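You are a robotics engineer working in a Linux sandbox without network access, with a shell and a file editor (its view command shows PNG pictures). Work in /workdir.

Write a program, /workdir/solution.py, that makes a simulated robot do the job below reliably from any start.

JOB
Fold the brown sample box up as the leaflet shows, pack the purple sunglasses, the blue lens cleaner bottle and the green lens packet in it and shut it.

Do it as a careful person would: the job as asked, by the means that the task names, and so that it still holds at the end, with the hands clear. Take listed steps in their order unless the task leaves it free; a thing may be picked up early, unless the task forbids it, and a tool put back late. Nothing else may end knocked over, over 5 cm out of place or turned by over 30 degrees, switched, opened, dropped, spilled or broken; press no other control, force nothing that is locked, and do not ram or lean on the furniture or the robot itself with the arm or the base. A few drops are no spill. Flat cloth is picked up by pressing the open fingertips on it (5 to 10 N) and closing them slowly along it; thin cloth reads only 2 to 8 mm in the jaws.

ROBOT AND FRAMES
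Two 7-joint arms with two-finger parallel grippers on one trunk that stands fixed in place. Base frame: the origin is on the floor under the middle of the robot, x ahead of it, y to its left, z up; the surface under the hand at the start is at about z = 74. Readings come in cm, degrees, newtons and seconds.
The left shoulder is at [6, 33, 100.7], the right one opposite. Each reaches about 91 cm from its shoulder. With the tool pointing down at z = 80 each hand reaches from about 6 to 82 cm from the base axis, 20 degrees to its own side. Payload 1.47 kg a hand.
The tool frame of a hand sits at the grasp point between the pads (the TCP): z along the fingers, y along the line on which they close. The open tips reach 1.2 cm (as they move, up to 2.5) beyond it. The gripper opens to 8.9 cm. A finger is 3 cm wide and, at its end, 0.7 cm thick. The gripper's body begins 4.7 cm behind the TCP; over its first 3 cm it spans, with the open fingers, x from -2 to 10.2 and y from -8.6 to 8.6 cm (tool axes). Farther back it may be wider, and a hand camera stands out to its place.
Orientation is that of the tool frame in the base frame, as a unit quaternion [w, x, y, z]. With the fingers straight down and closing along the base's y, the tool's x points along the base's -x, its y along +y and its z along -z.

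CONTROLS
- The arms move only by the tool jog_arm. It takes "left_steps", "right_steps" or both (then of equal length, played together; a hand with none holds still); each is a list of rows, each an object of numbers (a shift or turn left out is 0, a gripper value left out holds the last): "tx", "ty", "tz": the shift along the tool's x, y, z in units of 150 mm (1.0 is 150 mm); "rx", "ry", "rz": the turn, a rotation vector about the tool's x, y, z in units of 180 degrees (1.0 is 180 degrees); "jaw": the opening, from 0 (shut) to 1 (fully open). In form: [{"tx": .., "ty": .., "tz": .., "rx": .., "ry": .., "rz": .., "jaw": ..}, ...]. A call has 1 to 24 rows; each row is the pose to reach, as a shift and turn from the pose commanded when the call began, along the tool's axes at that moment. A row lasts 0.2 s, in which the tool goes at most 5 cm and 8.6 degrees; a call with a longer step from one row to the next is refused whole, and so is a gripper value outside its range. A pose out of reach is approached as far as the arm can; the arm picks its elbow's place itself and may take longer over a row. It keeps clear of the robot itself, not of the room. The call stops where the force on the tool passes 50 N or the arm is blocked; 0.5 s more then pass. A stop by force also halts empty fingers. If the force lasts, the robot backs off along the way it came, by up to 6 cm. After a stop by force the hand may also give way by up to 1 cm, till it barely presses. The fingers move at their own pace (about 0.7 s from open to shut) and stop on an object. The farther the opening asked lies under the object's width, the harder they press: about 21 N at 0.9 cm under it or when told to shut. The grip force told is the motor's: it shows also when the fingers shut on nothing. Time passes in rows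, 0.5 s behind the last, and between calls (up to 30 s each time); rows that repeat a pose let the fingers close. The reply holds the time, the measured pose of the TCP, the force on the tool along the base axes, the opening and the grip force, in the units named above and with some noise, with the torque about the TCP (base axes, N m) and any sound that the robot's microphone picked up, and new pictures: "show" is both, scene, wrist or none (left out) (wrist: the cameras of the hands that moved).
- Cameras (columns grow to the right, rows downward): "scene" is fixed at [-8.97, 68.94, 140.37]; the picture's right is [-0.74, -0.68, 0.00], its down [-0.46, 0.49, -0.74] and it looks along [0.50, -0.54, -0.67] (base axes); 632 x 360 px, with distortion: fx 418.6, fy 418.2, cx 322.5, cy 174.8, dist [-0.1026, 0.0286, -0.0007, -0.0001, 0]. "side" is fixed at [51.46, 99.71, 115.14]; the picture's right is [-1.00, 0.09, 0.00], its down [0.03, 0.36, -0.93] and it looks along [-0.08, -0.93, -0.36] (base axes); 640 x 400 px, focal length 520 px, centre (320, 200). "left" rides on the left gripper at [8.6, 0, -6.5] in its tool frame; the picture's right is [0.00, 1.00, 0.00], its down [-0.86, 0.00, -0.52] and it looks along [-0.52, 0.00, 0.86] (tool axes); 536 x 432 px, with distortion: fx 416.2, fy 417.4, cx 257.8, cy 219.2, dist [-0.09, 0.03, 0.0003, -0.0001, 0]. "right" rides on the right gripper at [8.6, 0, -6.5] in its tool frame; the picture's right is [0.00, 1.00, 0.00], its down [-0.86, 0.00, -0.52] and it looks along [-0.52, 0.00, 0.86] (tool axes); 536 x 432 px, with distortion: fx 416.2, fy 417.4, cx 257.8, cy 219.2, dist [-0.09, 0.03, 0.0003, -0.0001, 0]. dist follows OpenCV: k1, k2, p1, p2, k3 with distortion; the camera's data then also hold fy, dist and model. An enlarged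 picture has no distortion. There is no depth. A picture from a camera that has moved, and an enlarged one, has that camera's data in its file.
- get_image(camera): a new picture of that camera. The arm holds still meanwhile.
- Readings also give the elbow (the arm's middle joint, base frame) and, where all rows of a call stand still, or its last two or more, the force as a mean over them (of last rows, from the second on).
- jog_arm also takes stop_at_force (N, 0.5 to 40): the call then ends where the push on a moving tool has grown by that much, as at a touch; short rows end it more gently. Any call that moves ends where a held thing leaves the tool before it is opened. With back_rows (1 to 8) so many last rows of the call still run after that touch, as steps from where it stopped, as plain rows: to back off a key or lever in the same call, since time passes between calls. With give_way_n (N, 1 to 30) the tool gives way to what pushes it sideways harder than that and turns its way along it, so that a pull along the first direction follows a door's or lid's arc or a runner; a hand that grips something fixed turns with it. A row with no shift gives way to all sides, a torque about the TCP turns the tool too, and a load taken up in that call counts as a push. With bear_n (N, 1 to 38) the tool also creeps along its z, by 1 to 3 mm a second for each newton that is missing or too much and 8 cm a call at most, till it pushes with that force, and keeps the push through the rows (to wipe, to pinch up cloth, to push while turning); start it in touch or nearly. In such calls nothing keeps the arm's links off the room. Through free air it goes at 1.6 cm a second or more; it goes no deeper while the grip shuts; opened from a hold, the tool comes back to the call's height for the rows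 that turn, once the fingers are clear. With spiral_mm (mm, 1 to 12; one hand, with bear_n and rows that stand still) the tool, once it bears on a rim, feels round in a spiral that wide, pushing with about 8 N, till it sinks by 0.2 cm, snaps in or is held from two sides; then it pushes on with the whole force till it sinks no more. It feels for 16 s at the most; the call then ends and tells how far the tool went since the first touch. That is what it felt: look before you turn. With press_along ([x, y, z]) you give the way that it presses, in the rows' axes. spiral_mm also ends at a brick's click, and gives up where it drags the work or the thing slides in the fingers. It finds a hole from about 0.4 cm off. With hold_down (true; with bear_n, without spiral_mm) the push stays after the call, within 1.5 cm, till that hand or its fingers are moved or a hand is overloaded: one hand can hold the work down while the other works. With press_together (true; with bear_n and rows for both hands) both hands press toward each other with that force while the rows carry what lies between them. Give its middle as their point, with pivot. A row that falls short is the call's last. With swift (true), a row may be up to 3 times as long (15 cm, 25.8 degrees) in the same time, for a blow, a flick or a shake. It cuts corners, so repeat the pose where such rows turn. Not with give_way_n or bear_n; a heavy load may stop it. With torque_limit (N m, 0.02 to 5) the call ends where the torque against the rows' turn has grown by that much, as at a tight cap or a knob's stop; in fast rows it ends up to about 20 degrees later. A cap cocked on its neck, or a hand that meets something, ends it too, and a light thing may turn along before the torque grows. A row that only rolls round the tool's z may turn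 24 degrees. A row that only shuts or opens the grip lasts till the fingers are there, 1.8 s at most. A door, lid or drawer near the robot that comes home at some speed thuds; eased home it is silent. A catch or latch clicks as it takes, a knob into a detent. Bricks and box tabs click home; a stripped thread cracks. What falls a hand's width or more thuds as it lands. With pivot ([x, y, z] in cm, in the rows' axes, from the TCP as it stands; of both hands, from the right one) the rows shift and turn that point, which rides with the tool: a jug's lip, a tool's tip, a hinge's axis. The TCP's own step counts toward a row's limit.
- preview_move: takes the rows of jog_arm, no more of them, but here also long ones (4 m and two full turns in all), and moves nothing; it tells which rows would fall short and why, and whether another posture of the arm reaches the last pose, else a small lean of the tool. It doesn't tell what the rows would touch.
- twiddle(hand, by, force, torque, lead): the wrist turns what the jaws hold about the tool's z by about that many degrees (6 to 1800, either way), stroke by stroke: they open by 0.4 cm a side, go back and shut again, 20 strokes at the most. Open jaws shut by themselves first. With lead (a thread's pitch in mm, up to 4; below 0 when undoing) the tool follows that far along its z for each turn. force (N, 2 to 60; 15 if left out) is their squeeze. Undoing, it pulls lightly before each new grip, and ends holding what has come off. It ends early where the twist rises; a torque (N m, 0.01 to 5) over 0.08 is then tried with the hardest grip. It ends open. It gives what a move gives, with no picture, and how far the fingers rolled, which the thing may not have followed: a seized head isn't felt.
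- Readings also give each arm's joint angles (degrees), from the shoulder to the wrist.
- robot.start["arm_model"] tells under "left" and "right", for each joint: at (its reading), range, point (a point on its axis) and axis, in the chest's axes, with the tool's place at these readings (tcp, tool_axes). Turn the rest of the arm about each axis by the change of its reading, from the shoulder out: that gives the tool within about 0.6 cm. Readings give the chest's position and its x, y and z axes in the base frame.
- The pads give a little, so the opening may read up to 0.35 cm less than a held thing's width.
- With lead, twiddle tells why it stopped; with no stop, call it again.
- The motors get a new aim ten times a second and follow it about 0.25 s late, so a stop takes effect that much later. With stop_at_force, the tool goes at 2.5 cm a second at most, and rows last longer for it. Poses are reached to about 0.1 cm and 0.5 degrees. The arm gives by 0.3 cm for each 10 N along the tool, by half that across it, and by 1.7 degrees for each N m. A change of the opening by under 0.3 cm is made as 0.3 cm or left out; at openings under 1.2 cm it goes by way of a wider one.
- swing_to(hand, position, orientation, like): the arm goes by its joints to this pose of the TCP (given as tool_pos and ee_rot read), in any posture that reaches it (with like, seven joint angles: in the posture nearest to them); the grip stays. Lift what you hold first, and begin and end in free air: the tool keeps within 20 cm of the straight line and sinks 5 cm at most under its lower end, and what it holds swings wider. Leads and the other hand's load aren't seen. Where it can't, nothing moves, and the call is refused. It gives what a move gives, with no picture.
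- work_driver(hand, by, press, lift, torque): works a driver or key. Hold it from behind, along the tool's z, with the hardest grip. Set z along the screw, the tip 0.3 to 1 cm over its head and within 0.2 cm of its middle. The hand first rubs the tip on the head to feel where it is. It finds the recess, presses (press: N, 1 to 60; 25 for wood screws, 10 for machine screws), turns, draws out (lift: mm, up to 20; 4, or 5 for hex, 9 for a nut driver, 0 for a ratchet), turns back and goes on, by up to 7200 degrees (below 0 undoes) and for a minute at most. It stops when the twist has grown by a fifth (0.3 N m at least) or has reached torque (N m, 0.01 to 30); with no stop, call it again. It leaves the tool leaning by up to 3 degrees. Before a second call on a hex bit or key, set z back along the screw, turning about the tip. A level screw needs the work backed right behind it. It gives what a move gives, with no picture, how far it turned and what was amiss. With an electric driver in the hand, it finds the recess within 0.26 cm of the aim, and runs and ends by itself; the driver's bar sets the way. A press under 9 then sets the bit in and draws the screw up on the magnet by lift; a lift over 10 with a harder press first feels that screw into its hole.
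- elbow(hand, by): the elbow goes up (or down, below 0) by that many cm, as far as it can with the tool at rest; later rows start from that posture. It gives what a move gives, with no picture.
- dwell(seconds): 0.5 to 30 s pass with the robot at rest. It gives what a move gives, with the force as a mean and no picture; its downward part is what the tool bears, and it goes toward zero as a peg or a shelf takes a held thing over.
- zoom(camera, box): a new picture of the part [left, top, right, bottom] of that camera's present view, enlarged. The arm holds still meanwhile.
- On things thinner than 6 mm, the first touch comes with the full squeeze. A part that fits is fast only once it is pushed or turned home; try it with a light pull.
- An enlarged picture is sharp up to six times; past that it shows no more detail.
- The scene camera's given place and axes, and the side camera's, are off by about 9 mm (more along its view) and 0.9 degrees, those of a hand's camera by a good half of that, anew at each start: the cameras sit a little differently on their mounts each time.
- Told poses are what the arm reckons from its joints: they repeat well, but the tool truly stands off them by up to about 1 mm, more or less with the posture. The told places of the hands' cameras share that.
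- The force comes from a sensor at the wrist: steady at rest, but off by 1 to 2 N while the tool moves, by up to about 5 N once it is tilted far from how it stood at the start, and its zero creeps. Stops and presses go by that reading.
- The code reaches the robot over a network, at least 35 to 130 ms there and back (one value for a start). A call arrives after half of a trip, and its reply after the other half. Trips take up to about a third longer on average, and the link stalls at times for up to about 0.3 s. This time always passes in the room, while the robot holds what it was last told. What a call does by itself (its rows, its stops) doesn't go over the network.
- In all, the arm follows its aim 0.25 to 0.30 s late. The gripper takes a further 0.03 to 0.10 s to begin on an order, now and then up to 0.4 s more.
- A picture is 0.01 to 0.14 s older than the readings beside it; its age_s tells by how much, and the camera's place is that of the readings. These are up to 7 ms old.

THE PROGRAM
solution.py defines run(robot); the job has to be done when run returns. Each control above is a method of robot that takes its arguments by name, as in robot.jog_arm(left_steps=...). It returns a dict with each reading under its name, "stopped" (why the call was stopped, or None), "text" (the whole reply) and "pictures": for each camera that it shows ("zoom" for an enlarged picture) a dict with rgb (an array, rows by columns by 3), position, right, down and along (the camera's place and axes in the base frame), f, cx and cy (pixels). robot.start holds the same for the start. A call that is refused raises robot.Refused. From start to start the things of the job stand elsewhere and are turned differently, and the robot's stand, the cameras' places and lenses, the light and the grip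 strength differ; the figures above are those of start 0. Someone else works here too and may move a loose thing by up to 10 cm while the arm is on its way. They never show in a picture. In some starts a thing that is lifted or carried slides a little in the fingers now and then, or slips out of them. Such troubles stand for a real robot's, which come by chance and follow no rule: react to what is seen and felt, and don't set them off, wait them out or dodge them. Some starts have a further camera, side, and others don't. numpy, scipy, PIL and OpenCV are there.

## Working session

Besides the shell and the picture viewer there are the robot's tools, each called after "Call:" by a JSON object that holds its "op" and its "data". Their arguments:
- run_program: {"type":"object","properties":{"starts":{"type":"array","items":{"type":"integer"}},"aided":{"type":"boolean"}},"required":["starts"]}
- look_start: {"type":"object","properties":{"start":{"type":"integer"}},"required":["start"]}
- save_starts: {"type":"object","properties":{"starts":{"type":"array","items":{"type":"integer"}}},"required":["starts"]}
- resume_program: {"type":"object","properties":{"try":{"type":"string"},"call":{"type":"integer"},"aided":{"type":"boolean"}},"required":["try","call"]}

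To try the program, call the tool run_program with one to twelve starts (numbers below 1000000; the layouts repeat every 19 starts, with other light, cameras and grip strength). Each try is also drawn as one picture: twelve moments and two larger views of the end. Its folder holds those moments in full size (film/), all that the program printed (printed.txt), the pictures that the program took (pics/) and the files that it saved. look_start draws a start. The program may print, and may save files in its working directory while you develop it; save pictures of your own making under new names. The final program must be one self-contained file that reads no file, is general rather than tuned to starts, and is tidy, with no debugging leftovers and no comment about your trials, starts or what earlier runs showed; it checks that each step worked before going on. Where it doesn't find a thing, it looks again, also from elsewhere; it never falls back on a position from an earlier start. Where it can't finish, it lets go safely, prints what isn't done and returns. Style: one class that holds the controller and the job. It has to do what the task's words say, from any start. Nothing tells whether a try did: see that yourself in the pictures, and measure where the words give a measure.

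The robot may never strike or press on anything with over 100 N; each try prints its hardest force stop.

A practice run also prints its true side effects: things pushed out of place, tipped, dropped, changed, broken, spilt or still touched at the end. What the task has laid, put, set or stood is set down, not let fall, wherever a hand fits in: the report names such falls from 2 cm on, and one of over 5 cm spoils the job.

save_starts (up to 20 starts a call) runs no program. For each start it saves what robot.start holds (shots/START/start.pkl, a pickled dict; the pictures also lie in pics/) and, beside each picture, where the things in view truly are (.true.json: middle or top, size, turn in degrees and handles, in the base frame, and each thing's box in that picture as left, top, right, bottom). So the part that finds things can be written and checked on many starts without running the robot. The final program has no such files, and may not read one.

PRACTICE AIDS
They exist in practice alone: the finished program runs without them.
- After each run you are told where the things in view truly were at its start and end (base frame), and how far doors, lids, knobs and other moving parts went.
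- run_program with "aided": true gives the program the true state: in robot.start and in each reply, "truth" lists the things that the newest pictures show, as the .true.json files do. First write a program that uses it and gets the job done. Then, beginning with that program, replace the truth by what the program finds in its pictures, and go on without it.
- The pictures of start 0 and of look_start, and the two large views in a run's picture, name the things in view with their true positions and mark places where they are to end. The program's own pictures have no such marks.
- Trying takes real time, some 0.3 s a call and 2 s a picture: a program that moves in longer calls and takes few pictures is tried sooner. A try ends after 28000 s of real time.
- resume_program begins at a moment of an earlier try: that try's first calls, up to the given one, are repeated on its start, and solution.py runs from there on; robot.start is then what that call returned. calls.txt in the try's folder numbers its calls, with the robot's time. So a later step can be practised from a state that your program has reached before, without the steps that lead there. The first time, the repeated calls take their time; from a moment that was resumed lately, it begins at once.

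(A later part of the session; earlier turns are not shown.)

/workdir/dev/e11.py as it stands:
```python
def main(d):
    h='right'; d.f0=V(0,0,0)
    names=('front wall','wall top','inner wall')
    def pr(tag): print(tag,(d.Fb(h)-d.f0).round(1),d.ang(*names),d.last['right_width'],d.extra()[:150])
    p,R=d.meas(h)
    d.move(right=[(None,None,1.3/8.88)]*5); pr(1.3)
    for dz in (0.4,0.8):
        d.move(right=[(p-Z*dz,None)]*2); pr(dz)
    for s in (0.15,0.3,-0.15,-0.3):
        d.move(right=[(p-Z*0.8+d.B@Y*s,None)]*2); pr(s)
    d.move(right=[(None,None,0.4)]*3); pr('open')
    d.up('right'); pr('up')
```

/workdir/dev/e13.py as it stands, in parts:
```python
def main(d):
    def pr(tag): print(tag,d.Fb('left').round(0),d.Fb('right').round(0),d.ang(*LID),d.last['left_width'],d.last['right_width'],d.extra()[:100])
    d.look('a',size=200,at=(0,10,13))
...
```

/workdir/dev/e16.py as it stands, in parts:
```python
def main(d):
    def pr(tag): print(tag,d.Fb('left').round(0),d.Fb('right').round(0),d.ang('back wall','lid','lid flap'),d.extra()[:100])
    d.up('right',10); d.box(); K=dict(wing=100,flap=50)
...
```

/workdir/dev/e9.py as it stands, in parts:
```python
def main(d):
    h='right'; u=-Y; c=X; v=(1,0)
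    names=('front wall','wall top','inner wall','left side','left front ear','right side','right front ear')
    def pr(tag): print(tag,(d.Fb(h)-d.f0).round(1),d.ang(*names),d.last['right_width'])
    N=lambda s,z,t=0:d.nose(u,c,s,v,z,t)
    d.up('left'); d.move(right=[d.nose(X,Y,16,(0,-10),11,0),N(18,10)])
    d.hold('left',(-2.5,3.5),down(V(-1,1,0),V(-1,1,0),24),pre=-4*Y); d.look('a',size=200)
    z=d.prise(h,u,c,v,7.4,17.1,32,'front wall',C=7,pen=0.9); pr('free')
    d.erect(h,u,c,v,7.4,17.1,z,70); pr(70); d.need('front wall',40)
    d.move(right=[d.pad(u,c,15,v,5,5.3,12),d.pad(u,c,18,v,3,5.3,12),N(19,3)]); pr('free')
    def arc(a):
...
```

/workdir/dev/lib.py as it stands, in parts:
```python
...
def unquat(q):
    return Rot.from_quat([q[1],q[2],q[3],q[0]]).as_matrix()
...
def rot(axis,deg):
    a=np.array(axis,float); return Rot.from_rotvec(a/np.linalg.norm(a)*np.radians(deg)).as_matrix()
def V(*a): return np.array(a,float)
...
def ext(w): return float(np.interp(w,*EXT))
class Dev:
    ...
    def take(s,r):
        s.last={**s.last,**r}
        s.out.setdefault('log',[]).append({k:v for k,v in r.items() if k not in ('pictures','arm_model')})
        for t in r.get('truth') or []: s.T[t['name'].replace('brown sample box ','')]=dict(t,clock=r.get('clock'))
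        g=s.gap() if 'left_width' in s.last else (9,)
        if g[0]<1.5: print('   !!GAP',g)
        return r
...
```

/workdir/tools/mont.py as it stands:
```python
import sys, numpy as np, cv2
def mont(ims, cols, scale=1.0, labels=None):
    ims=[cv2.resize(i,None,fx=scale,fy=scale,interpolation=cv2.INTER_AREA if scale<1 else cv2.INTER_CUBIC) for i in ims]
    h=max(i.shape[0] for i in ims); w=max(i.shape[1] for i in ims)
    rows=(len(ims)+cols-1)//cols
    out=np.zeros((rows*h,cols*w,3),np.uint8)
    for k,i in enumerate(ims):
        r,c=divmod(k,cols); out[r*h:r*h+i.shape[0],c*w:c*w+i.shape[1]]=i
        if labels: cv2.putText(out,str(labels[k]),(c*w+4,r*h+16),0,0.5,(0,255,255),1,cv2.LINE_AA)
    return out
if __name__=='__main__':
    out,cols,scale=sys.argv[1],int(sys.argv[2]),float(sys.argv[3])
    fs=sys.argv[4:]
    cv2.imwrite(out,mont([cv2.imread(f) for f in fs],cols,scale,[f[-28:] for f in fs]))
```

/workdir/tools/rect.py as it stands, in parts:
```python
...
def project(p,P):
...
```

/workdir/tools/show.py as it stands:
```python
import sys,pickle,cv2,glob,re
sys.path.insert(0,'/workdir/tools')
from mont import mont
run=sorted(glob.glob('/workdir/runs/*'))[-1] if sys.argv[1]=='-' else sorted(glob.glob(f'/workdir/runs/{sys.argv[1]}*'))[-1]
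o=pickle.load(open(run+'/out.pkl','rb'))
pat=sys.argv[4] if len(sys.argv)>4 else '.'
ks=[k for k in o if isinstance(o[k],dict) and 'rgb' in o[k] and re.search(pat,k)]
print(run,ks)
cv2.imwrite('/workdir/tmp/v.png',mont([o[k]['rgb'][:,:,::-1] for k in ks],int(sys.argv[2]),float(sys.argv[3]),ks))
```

```bash
cd /workdir && cut -c1-150 runs/014*/printed.txt | tail -32; sed -n '/^def main/,$p' runs/014*/solution.py | tail -22; ls runs/014*/ ; python3 tools/show.py 014 3 0.6
```

```text
hold [-3.63 -4.93 20.7 ]  box=0.0,0.0,0.2 y-92.0 t0
table [14.25 -0.06  0.02]
push [10.2  3.3] [-4. -5. 20.]  -0.0 box=0.0,0.0,0.2 y-92.0 t0
30 [10.3  0.6] [-3. -4. 20.]  3.8 box=-0.1,-0.0,0.8 y-92.0 t4
50 [17.7  1.9] [-5. -4. 20.]  13.8 box=-0.2,0.1,1.0 y-91.0 t5
70 [ 0.  -0.2] [-5. -4. 20.]  16.9 box=-0.1,0.1,0.2 y-91.0 t0
90 [0.  0.2] [-4. -4. 20.]  16.9 box=-0.1,0.1,0.2 y-91.0 t0
down [-0.1  0.4] [-4. -4. 20.]  16.9 box=-0.1,0.1,0.2 y-91.0 t0
  bend 90 [0.  0.2] [-4. -4. 20.]  16.9 box=-0.1,0.1,0.2 y-91.0 t0
  free [0.2 0. ] [-4. -4. 20.]  16.9 box=-0.1,0.1,0.2 y-91.0 t0
20s [-0.3  0.2] [-3. -3. 19.]  16.9 box=-0.0,0.2,0.2 y-92.0 t0
  bend 105 [3.5 0.8] [-3. -3. 19.]  101.3 box=-0.0,0.2,0.2 y-92.0 t0
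  free [-0.3  0.4] [-3. -3. 19.]  51.6 box=-0.0,0.2,0.2 y-92.0 t0
  bend 120 [3.6 0.9] [-3. -3. 19.]  116.8 box=-0.0,0.2,0.2 y-92.0 t1
  free [-0.2  0.3] [-3. -3. 19.]  59.0 box=-0.0,0.2,0.2 y-92.0 t0
  bend 135 [3.9 0.5] [-3. -3. 19.]  130.8 box=-0.0,0.2,0.2 y-92.0 t0
  free [-0.5  0.2] [-3. -3. 19.]  67.0 box=-0.0,0.2,0.2 y-92.0 t0
   !!GAP (1.3, 'bb', 'kn')
  bend 150 [9.4 7. ] [-3. -2. 19.]  138.5 box=-0.0,0.2,0.1 y-92.0 t0
  free [-0.1  0.5] [-3. -3. 19.]  72.8 box=-0.0,0.2,0.2 y-92.0 t0
   !!GAP (1.1, 'bb', 'kn')
  bend 165 [10.1 14.6] [-6. -2. 19.]  145.8 box=-0.2,0.4,0.1 y-91.0 t0
  free [-0.2  0.2] [-5. -2. 19.]  79.6 box=-0.2,0.4,0.2 y-92.0 t0
30s [-0.6 -0.1] [-3. -2. 19.]  79.5 box=-0.1,0.4,0.2 y-92.0 t0
[  7.5   6.1   4.9 150.4  23.5  22.8  78.7] [ 42.6  24.3   3.8 121.3   2.1  31.5  46.2]
calls.txt
film
film.png
out.pkl
pics
printed.txt
solution.py
/workdir/runs/014_start7 ['a', 'b']
```

View /workdir/tmp/v.png

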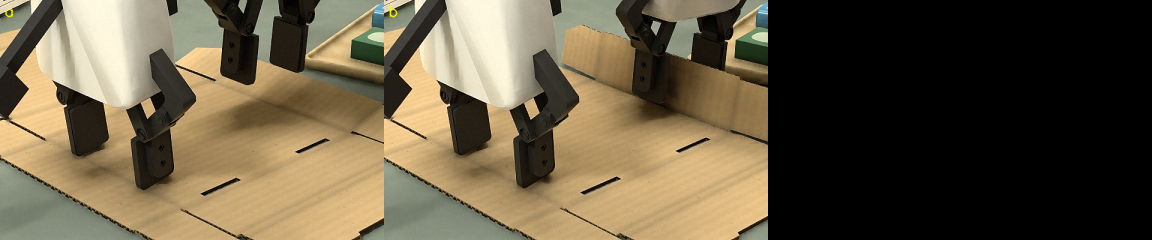

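```bash
cd /workdir && python3 - <<'E'
import pickle,glob,sys,numpy as np
sys.path.insert(0,'dev')
from lib import *
for run in ('014','018'):
  log=pickle.load(open(glob.glob(f'runs/{run}*/out.pkl')[0],'rb'))['log']
  T={}
  for i,l in enumerate(log):
    for t in l.get('truth') or []: T[t['name'].replace('brown sample box ','')]=t
    if 'right_tool_pos' not in l or 'right side' not in T or T['right side']['now']<55: continue
    b=T['brown sample box']; B=rot([0,0,1],b['yaw']); o=V(*b['centre'][:2],74); w=l['right_width']
    p=V(*l['right_tool_pos']); R=unquat(l['right_ee_rot']); c=B.T@(p+R@V(0,0,ext(w))-o)
    if run=='018' and T['right side']['now']<120: continue
    print(run,i,c.round(2),w,(B.T@V(*l['right_contact_force'])).round(0),[T.get(k,{}).get('now') for k in('right side','right front ear','right back ear','front wall','back wall')])
E
```

```text
014 19 [ 5.44 -0.13  3.82] 7.2 [ 3. -1.  2.] [92.9, -0.0, 0.0, 0.9, 0.2]
014 20 [ 5.96 -0.15  3.68] 5.07 [3. 0. 1.] [101.3, -0.0, 0.0, 0.9, 0.1]
014 22 [ 5.37 -0.14  3.76] 7.2 [2. 1. 0.] [93.7, -0.0, 0.0, 0.9, 0.0]
014 23 [ 5.11 -0.15  3.37] 5.07 [ 3. -0.  1.] [116.8, -0.0, 0.0, 0.9, 0.0]
014 24 [10.68 -0.14  1.2 ] 6.47 [-1.  0.  0.] [59.0, -0.0, 0.0, 0.9, 0.0]
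014 25 [ 5.31 -0.14  3.76] 7.15 [2. 1. 0.] [95.1, -0.0, 0.0, 0.9, 0.0]
014 26 [ 4.39 -0.14  2.86] 5.12 [ 3. -0.  1.] [130.8, -0.7, 0.0, 0.7, 0.0]
014 27 [10.72 -0.18  1.21] 6.55 [-1.  0.  0.] [67.0, -0.7, 0.0, 0.7, 0.0]
014 28 [ 6.77 -0.21  3.78] 5.07 [ 1.  0. -0.] [86.0, -0.7, 0.0, 0.7, 0.2]
014 29 [ 4.06 -0.1   2.43] 5.25 [ 9. -2.  7.] [138.5, -3.1, -2.8, 0.1, 0.0]
014 30 [10.69 -0.17  1.21] 6.55 [-1.  0.  1.] [72.8, -0.9, -0.9, 0.1, 0.0]
014 31 [ 6.77 -0.16  3.83] 5.07 [ 1. -0.  0.] [86.4, -0.9, -0.9, 0.2, 0.1]
014 32 [ 3.73 -0.19  2.18] 5.25 [10. -3. 15.] [145.8, -24.2, -24.1, 0.2, 0.0]
014 33 [10.93 -0.39  1.18] 6.55 [-1.  0.  0.] [79.6, -10.2, -10.2, 0.2, 0.0]
014 34 [ 6.98 -0.34  3.75] 5.07 [ 0. -0.  0.] [85.3, -10.2, -10.2, 0.2, 0.0]
014 35 [10.94 -0.34  1.2 ] 6.47 [-1.  0.  0.] [79.6, -10.2, -10.2, 0.2, 0.0]
014 37 [10.83 -0.34  1.18] 6.47 [-1.  0.  0.] [79.5, -10.2, -10.2, 0.2, 0.0]
018 19 [7.11 0.03 2.73] 0.0 [1. 1. 4.] [133.2, 0.0, 0.0, 0.0, 0.0]
```

```bash
cd /workdir && cat > tmp/stat.py <<'E'
import pickle,sys,numpy as np,cv2
sys.path.insert(0,'/workdir/tools'); from mont import mont
ims=[]
for n in range(19):
    st=pickle.load(open(f'/workdir/shots/{n}/start.pkl','rb')); o=f'{n:2d}'
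    for c in ('left','right'):
        im=st['pictures'][c]['rgb']; f=cv2.GaussianBlur(im.astype(np.float32),(0,0),1.5); s=f.sum(2)+1
        a=(f[...,0]-f[...,2])/s; g=(f[...,1]-f[...,0])/s
        t=(g>0.005)&(s>120); k=(a>0.15)&(s>120)
        o+=f' | tab {np.median(f[t],0).round(0)} a {np.percentile(a[t],[5,50,95]).round(3)} g {np.percentile(g[t],[5,50,95]).round(3)} card {np.median(f[k],0).round(0)} a {np.median(a[k]):.2f}'
        if n in (0,3,9,10,13,16): ims.append(im[:,:,::-1])
    print(o)
cv2.imwrite('/workdir/tmp/v.png',mont(ims,4,0.75,[str(i) for i in range(len(ims))]))
E
python3 tmp/stat.py | sed 's/  */ /g' | cut -c1-220
```

```text
 0 | tab [110. 119. 112.] a [-0.011 -0.008 0.001] g [0.022 0.025 0.029] card [123. 98. 64.] a 0.20 | tab [126. 134. 123.] a [0.002 0.008 0.013] g [0.016 0.019 0.025] card [196. 164. 122.] a 0.15
 1 | tab [123. 130. 120.] a [0.002 0.007 0.014] g [0.016 0.02 0.022] card [191. 160. 118.] a 0.16 | tab [155. 160. 146.] a [0.014 0.02 0.025] g [0.007 0.01 0.033] card [246. 202. 148.] a 0.16
 2 | tab [131. 134. 115.] a [0.037 0.043 0.047] g [0.005 0.007 0.01 ] card [199. 161. 111.] a 0.19 | tab [ 76. 115. 94.] a [-0.199 -0.006 0.063] g [0.023 0.12 0.172] card [196. 153. 106.] a 0.20
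 3 | tab [133. 136. 122.] a [0.022 0.027 0.031] g [0.005 0.007 0.01 ] card [210. 169. 122.] a 0.17 | tab [145. 149. 134.] a [0.021 0.026 0.03 ] g [0.005 0.008 0.012] card [243. 197. 144.] a 0.17
 4 | tab [138. 142. 131.] a [0.013 0.017 0.024] g [0.008 0.011 0.014] card [205. 168. 123.] a 0.17 | tab [131. 136. 120.] a [0.024 0.03 0.037] g [0.006 0.01 0.015] card [206. 171. 125.] a 0.16
numpy/_core/fromnumeric.py:3860: RuntimeWarning: Mean of empty slice.
  return _methods._mean(a, axis=axis, dtype=dtype,
numpy/_core/_methods.py:136: RuntimeWarning: invalid value encountered in divide
  ret = um.true_divide(
Traceback (most recent call last):
  File "/workdir/tmp/stat.py", line 10, in <module>
    o+=f' | tab {np.median(f[t],0).round(0)} a {np.percentile(a[t],[5,50,95]).round(3)} g {np.percentile(g[t],[5,50,95]).round(3)} card {np.median(f[k],0).round(0)} a {np.median(a[k]):.2f}'
                                                ~~~~~~~~~~~~~^^^^^^^^^^^^^^^^
IndexError: index -1 is out of bounds for axis 0 with size 0
```

View /workdir/tmp/v.png

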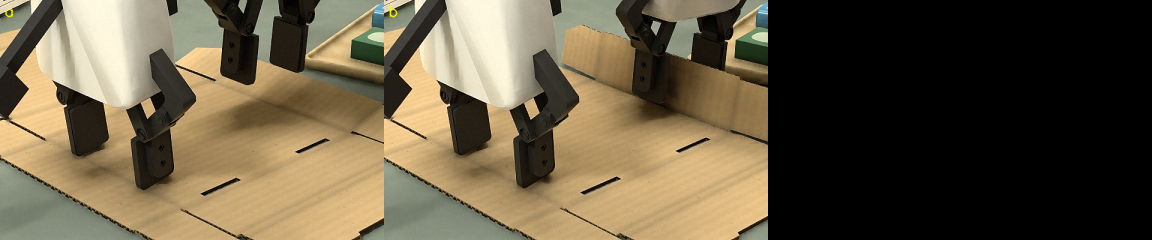

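```bash
cd /workdir && cat > tmp/stat.py <<'E'
import pickle,sys,numpy as np,cv2
sys.path.insert(0,'/workdir/tools'); from mont import mont
ims=[]
for n in range(19):
    st=pickle.load(open(f'/workdir/shots/{n}/start.pkl','rb')); o=f'{n:2d}'
    for c in ('left','right'):
        im=st['pictures'][c]['rgb']; f=cv2.GaussianBlur(im.astype(np.float32),(0,0),1.5); s=f.sum(2)+1
        L=np.log(f+2); a=L[...,0]-L[...,2]; g=L[...,0]-L[...,1]
        t=(g<0.08)&(s>150)&(np.abs(a)<0.3); ta,tg=np.median(a[t]),np.median(g[t]); k=(a>ta+0.25)&(s>120)
        o+=f' | tab {np.median(s[t])/3:.0f} a {ta:.2f} g {tg:.2f} {np.percentile(g[t]-tg,[5,95]).round(2)} v {(np.percentile(s[t],[2,98])/np.median(s[t])).round(1)} card {np.median(s[k])/3:.0f} a {np.median(a[k])-ta:.2f} g {np.median(g[k])-tg:.2f}'
        if n in (0,3,9,10,13,16): ims.append(im[:,:,::-1])
    print(o)
cv2.imwrite('/workdir/tmp/v.png',mont(ims,4,0.75,[str(i) for i in range(len(ims))]))
E
python3 tmp/stat.py | sed 's/  */ /g' | cut -c1-220
```

```text
 0 | tab 115 a -0.02 g -0.07 [-0.01 0.11] v [0.6 1.5] card 138 a 0.46 g 0.23 | tab 129 a 0.02 g -0.05 [-0.01 0.1 ] v [0.7 1.5] card 162 a 0.42 g 0.22
 1 | tab 125 a 0.02 g -0.06 [-0.01 0.1 ] v [0.8 1.6] card 156 a 0.45 g 0.23 | tab 154 a 0.06 g -0.03 [-0.01 0.03] v [0.6 1.5] card 194 a 0.37 g 0.19
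 2 | tab 126 a 0.13 g -0.02 [-0.01 0.09] v [0.7 1.6] card 157 a 0.45 g 0.23 | tab 112 a 0.24 g 0.05 [-0.01 0.01] v [0.7 1.2] card 152 a 0.39 g 0.20
 3 | tab 131 a 0.09 g -0.02 [-0.01 0.04] v [0.7 1.1] card 167 a 0.45 g 0.23 | tab 143 a 0.08 g -0.02 [-0.01 0.04] v [0.7 1.7] card 196 a 0.36 g 0.19
 4 | tab 139 a 0.06 g -0.03 [-0.01 0.1 ] v [0.7 1.6] card 165 a 0.46 g 0.23 | tab 129 a 0.09 g -0.03 [-0.01 0.05] v [0.7 1.6] card 177 a 0.36 g 0.19
 5 | tab 135 a 0.21 g 0.03 [-0.01 0.01] v [0.7 1.1] card 162 a 0.45 g 0.23 | tab 123 a 0.14 g -0.02 [-0.01 0.03] v [0.8 1.8] card 169 a 0.41 g 0.21
 6 | tab 119 a 0.11 g 0.00 [-0.01 0.01] v [0.7 1.1] card 138 a 0.46 g 0.23 | tab 119 a 0.07 g -0.03 [-0.01 0.1 ] v [0.7 1.8] card 151 a 0.39 g 0.20
 7 | tab 138 a 0.08 g -0.03 [-0.01 0.11] v [0.7 1.5] card 163 a 0.46 g 0.23 | tab 162 a 0.08 g -0.04 [-0.01 0.04] v [0.6 1.5] card 190 a 0.35 g 0.18
 8 | tab 145 a -0.02 g -0.06 [-0.01 0.1 ] v [0.6 1.5] card 178 a 0.44 g 0.23 | tab 134 a -0.01 g -0.07 [-0.01 0.09] v [0.7 1.7] card 190 a 0.40 g 0.21
 9 | tab 118 a -0.07 g -0.11 [-0.01 0.11] v [0.7 1.6] card 142 a 0.45 g 0.24 | tab 124 a 0.01 g -0.06 [-0.01 0.1 ] v [0.6 1.8] card 168 a 0.34 g 0.19
10 | tab 105 a 0.15 g -0.02 [-0.01 0.03] v [0.7 1.2] card 137 a 0.46 g 0.23 | tab 90 a 0.12 g -0.03 [-0.02 0.02] v [0.7 1.6] card 128 a 0.42 g 0.22
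11 | tab 126 a 0.13 g 0.00 [-0.01 0.01] v [0.7 1.1] card 153 a 0.45 g 0.23 | tab 142 a 0.13 g 0.02 [-0.01 0.01] v [0.7 1.6] card 184 a 0.36 g 0.18
12 | tab 134 a -0.01 g -0.07 [-0.01 0.11] v [0.7 1.6] card 157 a 0.45 g 0.23 | tab 127 a 0.03 g -0.05 [-0.01 0.09] v [0.6 1.8] card 177 a 0.40 g 0.21
13 | tab 119 a 0.11 g -0.01 [-0.01 0.01] v [0.7 1.1] card 146 a 0.46 g 0.23 | tab 100 a 0.13 g -0.02 [-0.02 0.05] v [0.7 1.8] card 150 a 0.42 g 0.22
14 | tab 117 a -0.00 g -0.06 [-0.01 0.1 ] v [0.7 1.6] card 144 a 0.45 g 0.23 | tab 157 a -0.00 g -0.06 [-0.01 0.07] v [0.7 1.5] card 209 a 0.35 g 0.18
15 | tab 127 a 0.05 g -0.05 [-0.01 0.1 ] v [0.6 1.4] card 158 a 0.45 g 0.23 | tab 137 a 0.10 g -0.01 [-0.01 0.02] v [0.8 1.6] card 194 a 0.42 g 0.22
16 | tab 121 a 0.14 g -0.01 [-0.01 0.01] v [0.8 1.1] card 150 a 0.46 g 0.23 | tab 138 a 0.12 g -0.01 [-0.01 0.05] v [0.7 1.6] card 161 a 0.40 g 0.21
17 | tab 106 a -0.05 g -0.07 [-0.01 0.11] v [0.7 1.7] card 123 a 0.47 g 0.24 | tab 124 a -0.08 g -0.11 [-0.02 0.17] v [0.6 1.8] card 173 a 0.37 g 0.20
18 | tab 111 a -0.08 g -0.12 [-0.02 0.12] v [0.6 1.5] card 134 a 0.46 g 0.23 | tab 111 a -0.07 g -0.13 [-0.02 0.19] v [0.7 1.7] card 165 a 0.34 g 0.19
```

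View /workdir/tmp/v.png

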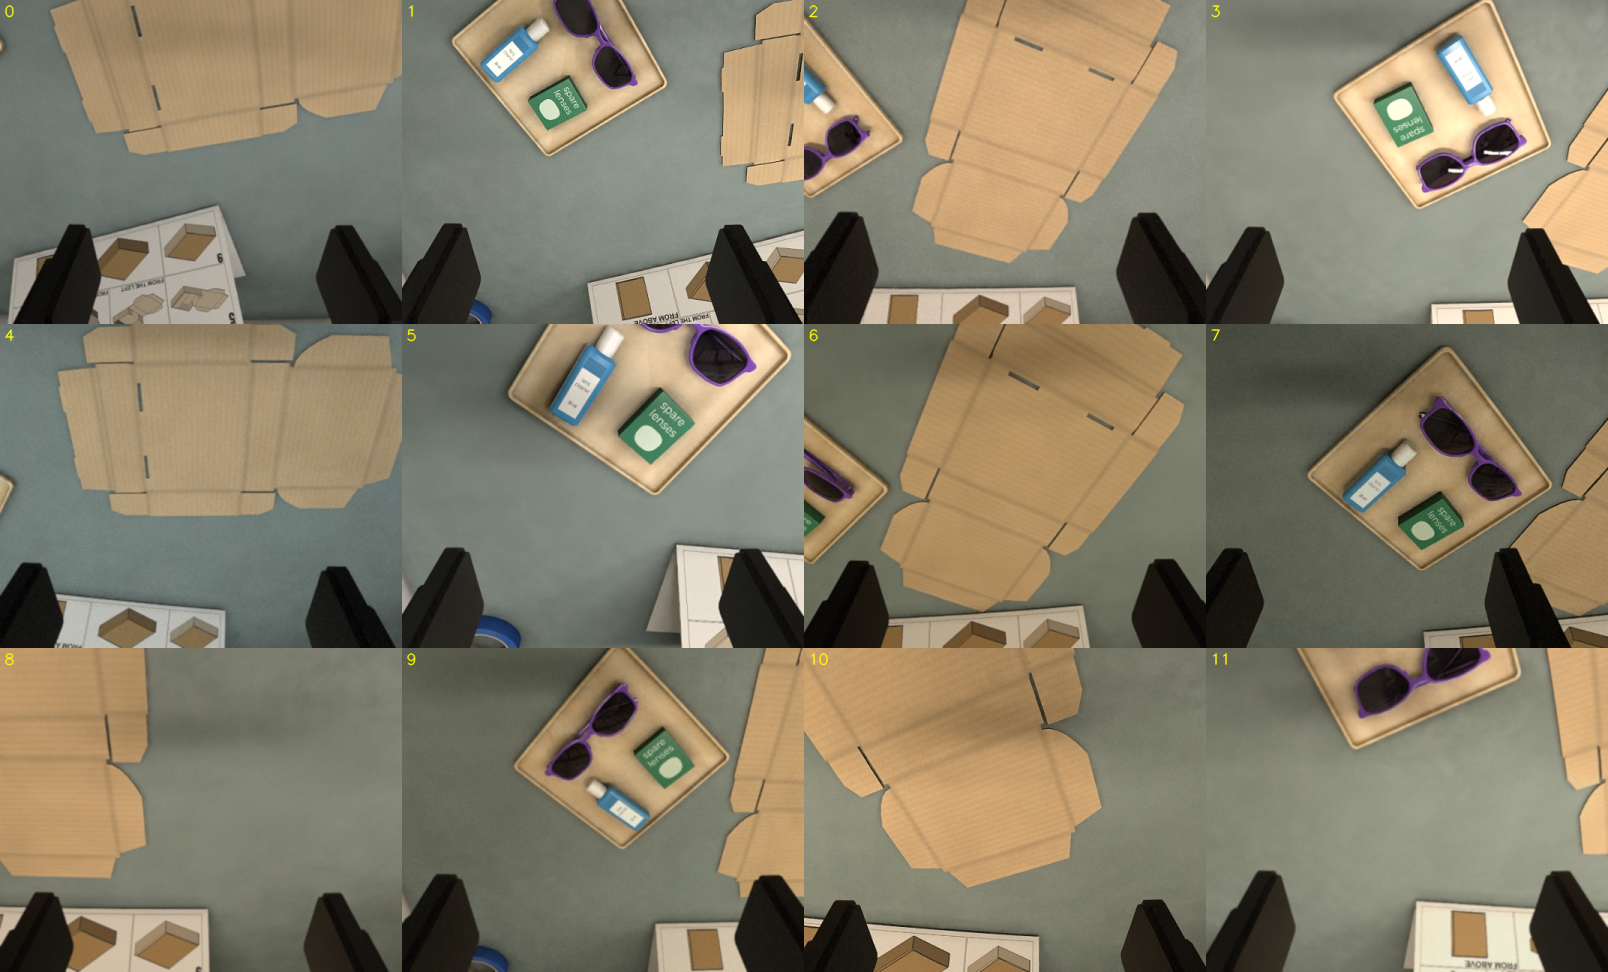

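```bash
cd /workdir && cat > tmp/stat2.py <<'E'
import pickle,sys,numpy as np,cv2,glob,re,collections
sys.path.insert(0,'/workdir/tools'); from rect import project
for run in sorted(glob.glob('/workdir/runs/*')):
    o=''
    for f in sorted(glob.glob(run+'/pics/*.png')):
        if not re.search('(left|right)',f): continue
        im=cv2.imread(f)[:,:,::-1]; F=cv2.GaussianBlur(im.astype(np.float32),(0,0),1.5); s=F.sum(2)
        L=np.log(F+2); a=L[...,0]-L[...,2]; g=L[...,0]-L[...,1]; t=(g<0.08)&(s>150)&(np.abs(a)<0.3)
        if t.mean()>0.05: o+=f' {f.split("/")[-1][4]}({np.median(a[t]):.2f},{np.median(g[t]):.2f},{np.median(s[t])/3:.0f},{t.mean():.1f})'
    if o.count('(')>3: print(run[-10:],o[:400])
st=pickle.load(open('/workdir/shots/4/start.pkl','rb')); out=[]
for c in ('side','scene'):
    p=st['pictures'][c]; im=cv2.resize(p['rgb'][:,:,::-1],None,fx=1.5,fy=1.5)
    for z,col in ((74,(0,0,255)),(67,(0,255,0)),(60,(255,0,0))):
        for P in [(6,33,z),(6,-33,z)]+[(14,y,z) for y in range(-45,46,5)]:
            u=project(p,np.array(P,float))*1.5; cv2.circle(im,(int(u[0]),int(u[1])),2,col,-1)
    out.append(im[:540,:940])
cv2.imwrite('/workdir/tmp/v.png',np.vstack(out))
E
python3 tmp/stat2.py
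```

```text
002_start0  l(-0.02,-0.07,115,0.6) r(0.02,-0.05,129,0.6) l(0.09,0.03,126,0.8) l(-0.03,-0.07,114,0.4)
003_start0  l(-0.02,-0.07,115,0.6) r(0.02,-0.05,129,0.6) l(-0.02,-0.07,117,0.4) l(-0.02,-0.07,117,0.3) l(-0.03,-0.07,119,0.4) l(-0.03,-0.08,125,0.6)
004_start0  l(-0.02,-0.07,115,0.6) r(0.02,-0.05,129,0.6) r(0.11,0.03,151,0.6) r(0.11,0.03,150,0.6) r(0.11,0.03,152,0.6) r(0.10,0.03,147,0.6) r(0.10,0.03,159,0.6)
012_start0  l(-0.02,-0.07,115,0.6) r(0.02,-0.05,129,0.6) l(0.08,0.02,152,0.9) l(0.08,0.02,179,0.9)
```

View /workdir/tmp/v.png

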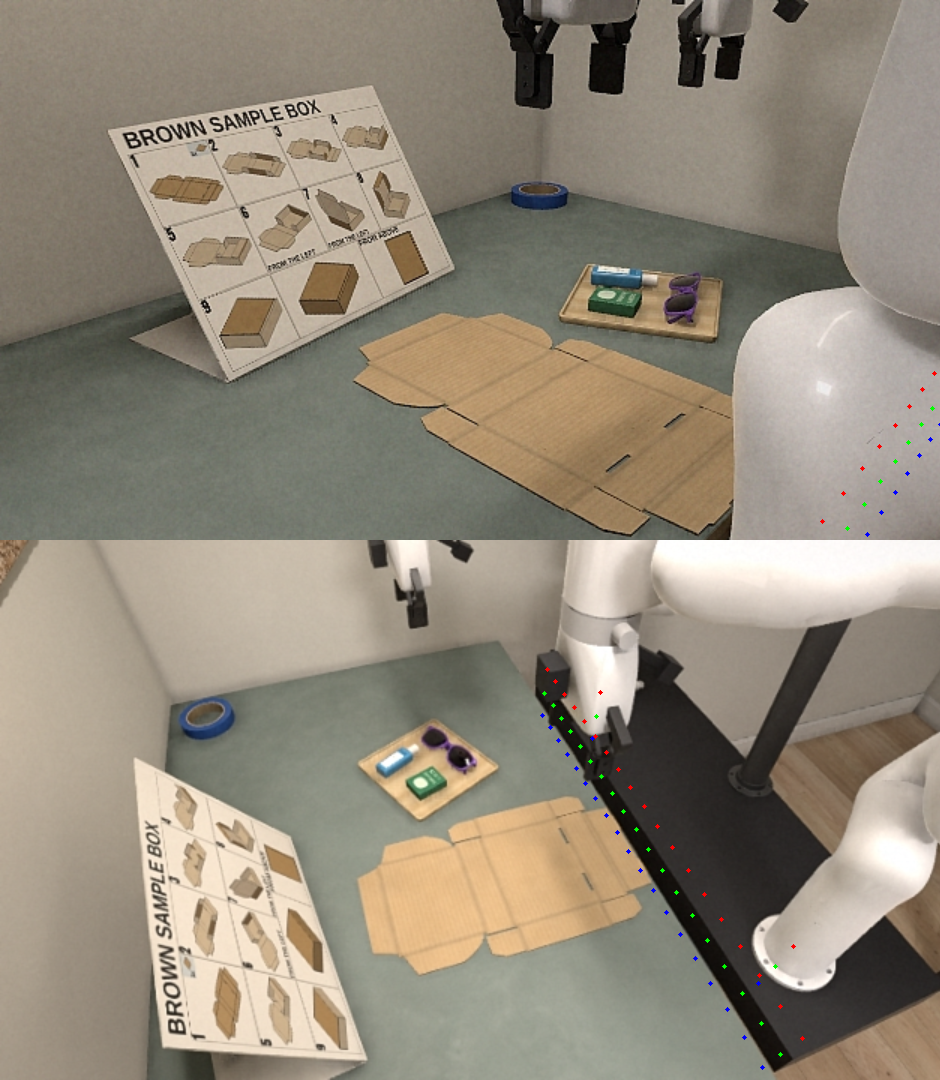

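```bash
cd /workdir; ls; ls dev tools runs
```

```text
__pycache__
dev
pics
runs
shots
solution.py
start0
tmp
tools
dev:
close.py
e1.py
e10.py
e11.py
e12.py
e13.py
e14.py
e15.py
e16.py
e2.py
e3.py
e4.py
e5.py
e6.py
e7.py
e8.py
e9.py
lib.py
lid.py
model.py
prim.py

runs:
002_start0
003_start0
004_start0
005_start0
006_start7
007_start7
008_start7
009_start7
010_start7
011_start7
012_start0
013_start7
014_start7
015_start7
016_start7
017_start7
018_start7
019_start7
020_start7
021_start7
022_start7
023_start7
024_start7
025_start7
026_start7
027_start7
028_start7
029_start7
030_start7
031_start7
032_start7
033_start7
034_start7
035_start7
036_start7
037_start7

tools:
kin.py
mk.sh
mock.py
mont.py
rect.py
show.py
topview.py
```

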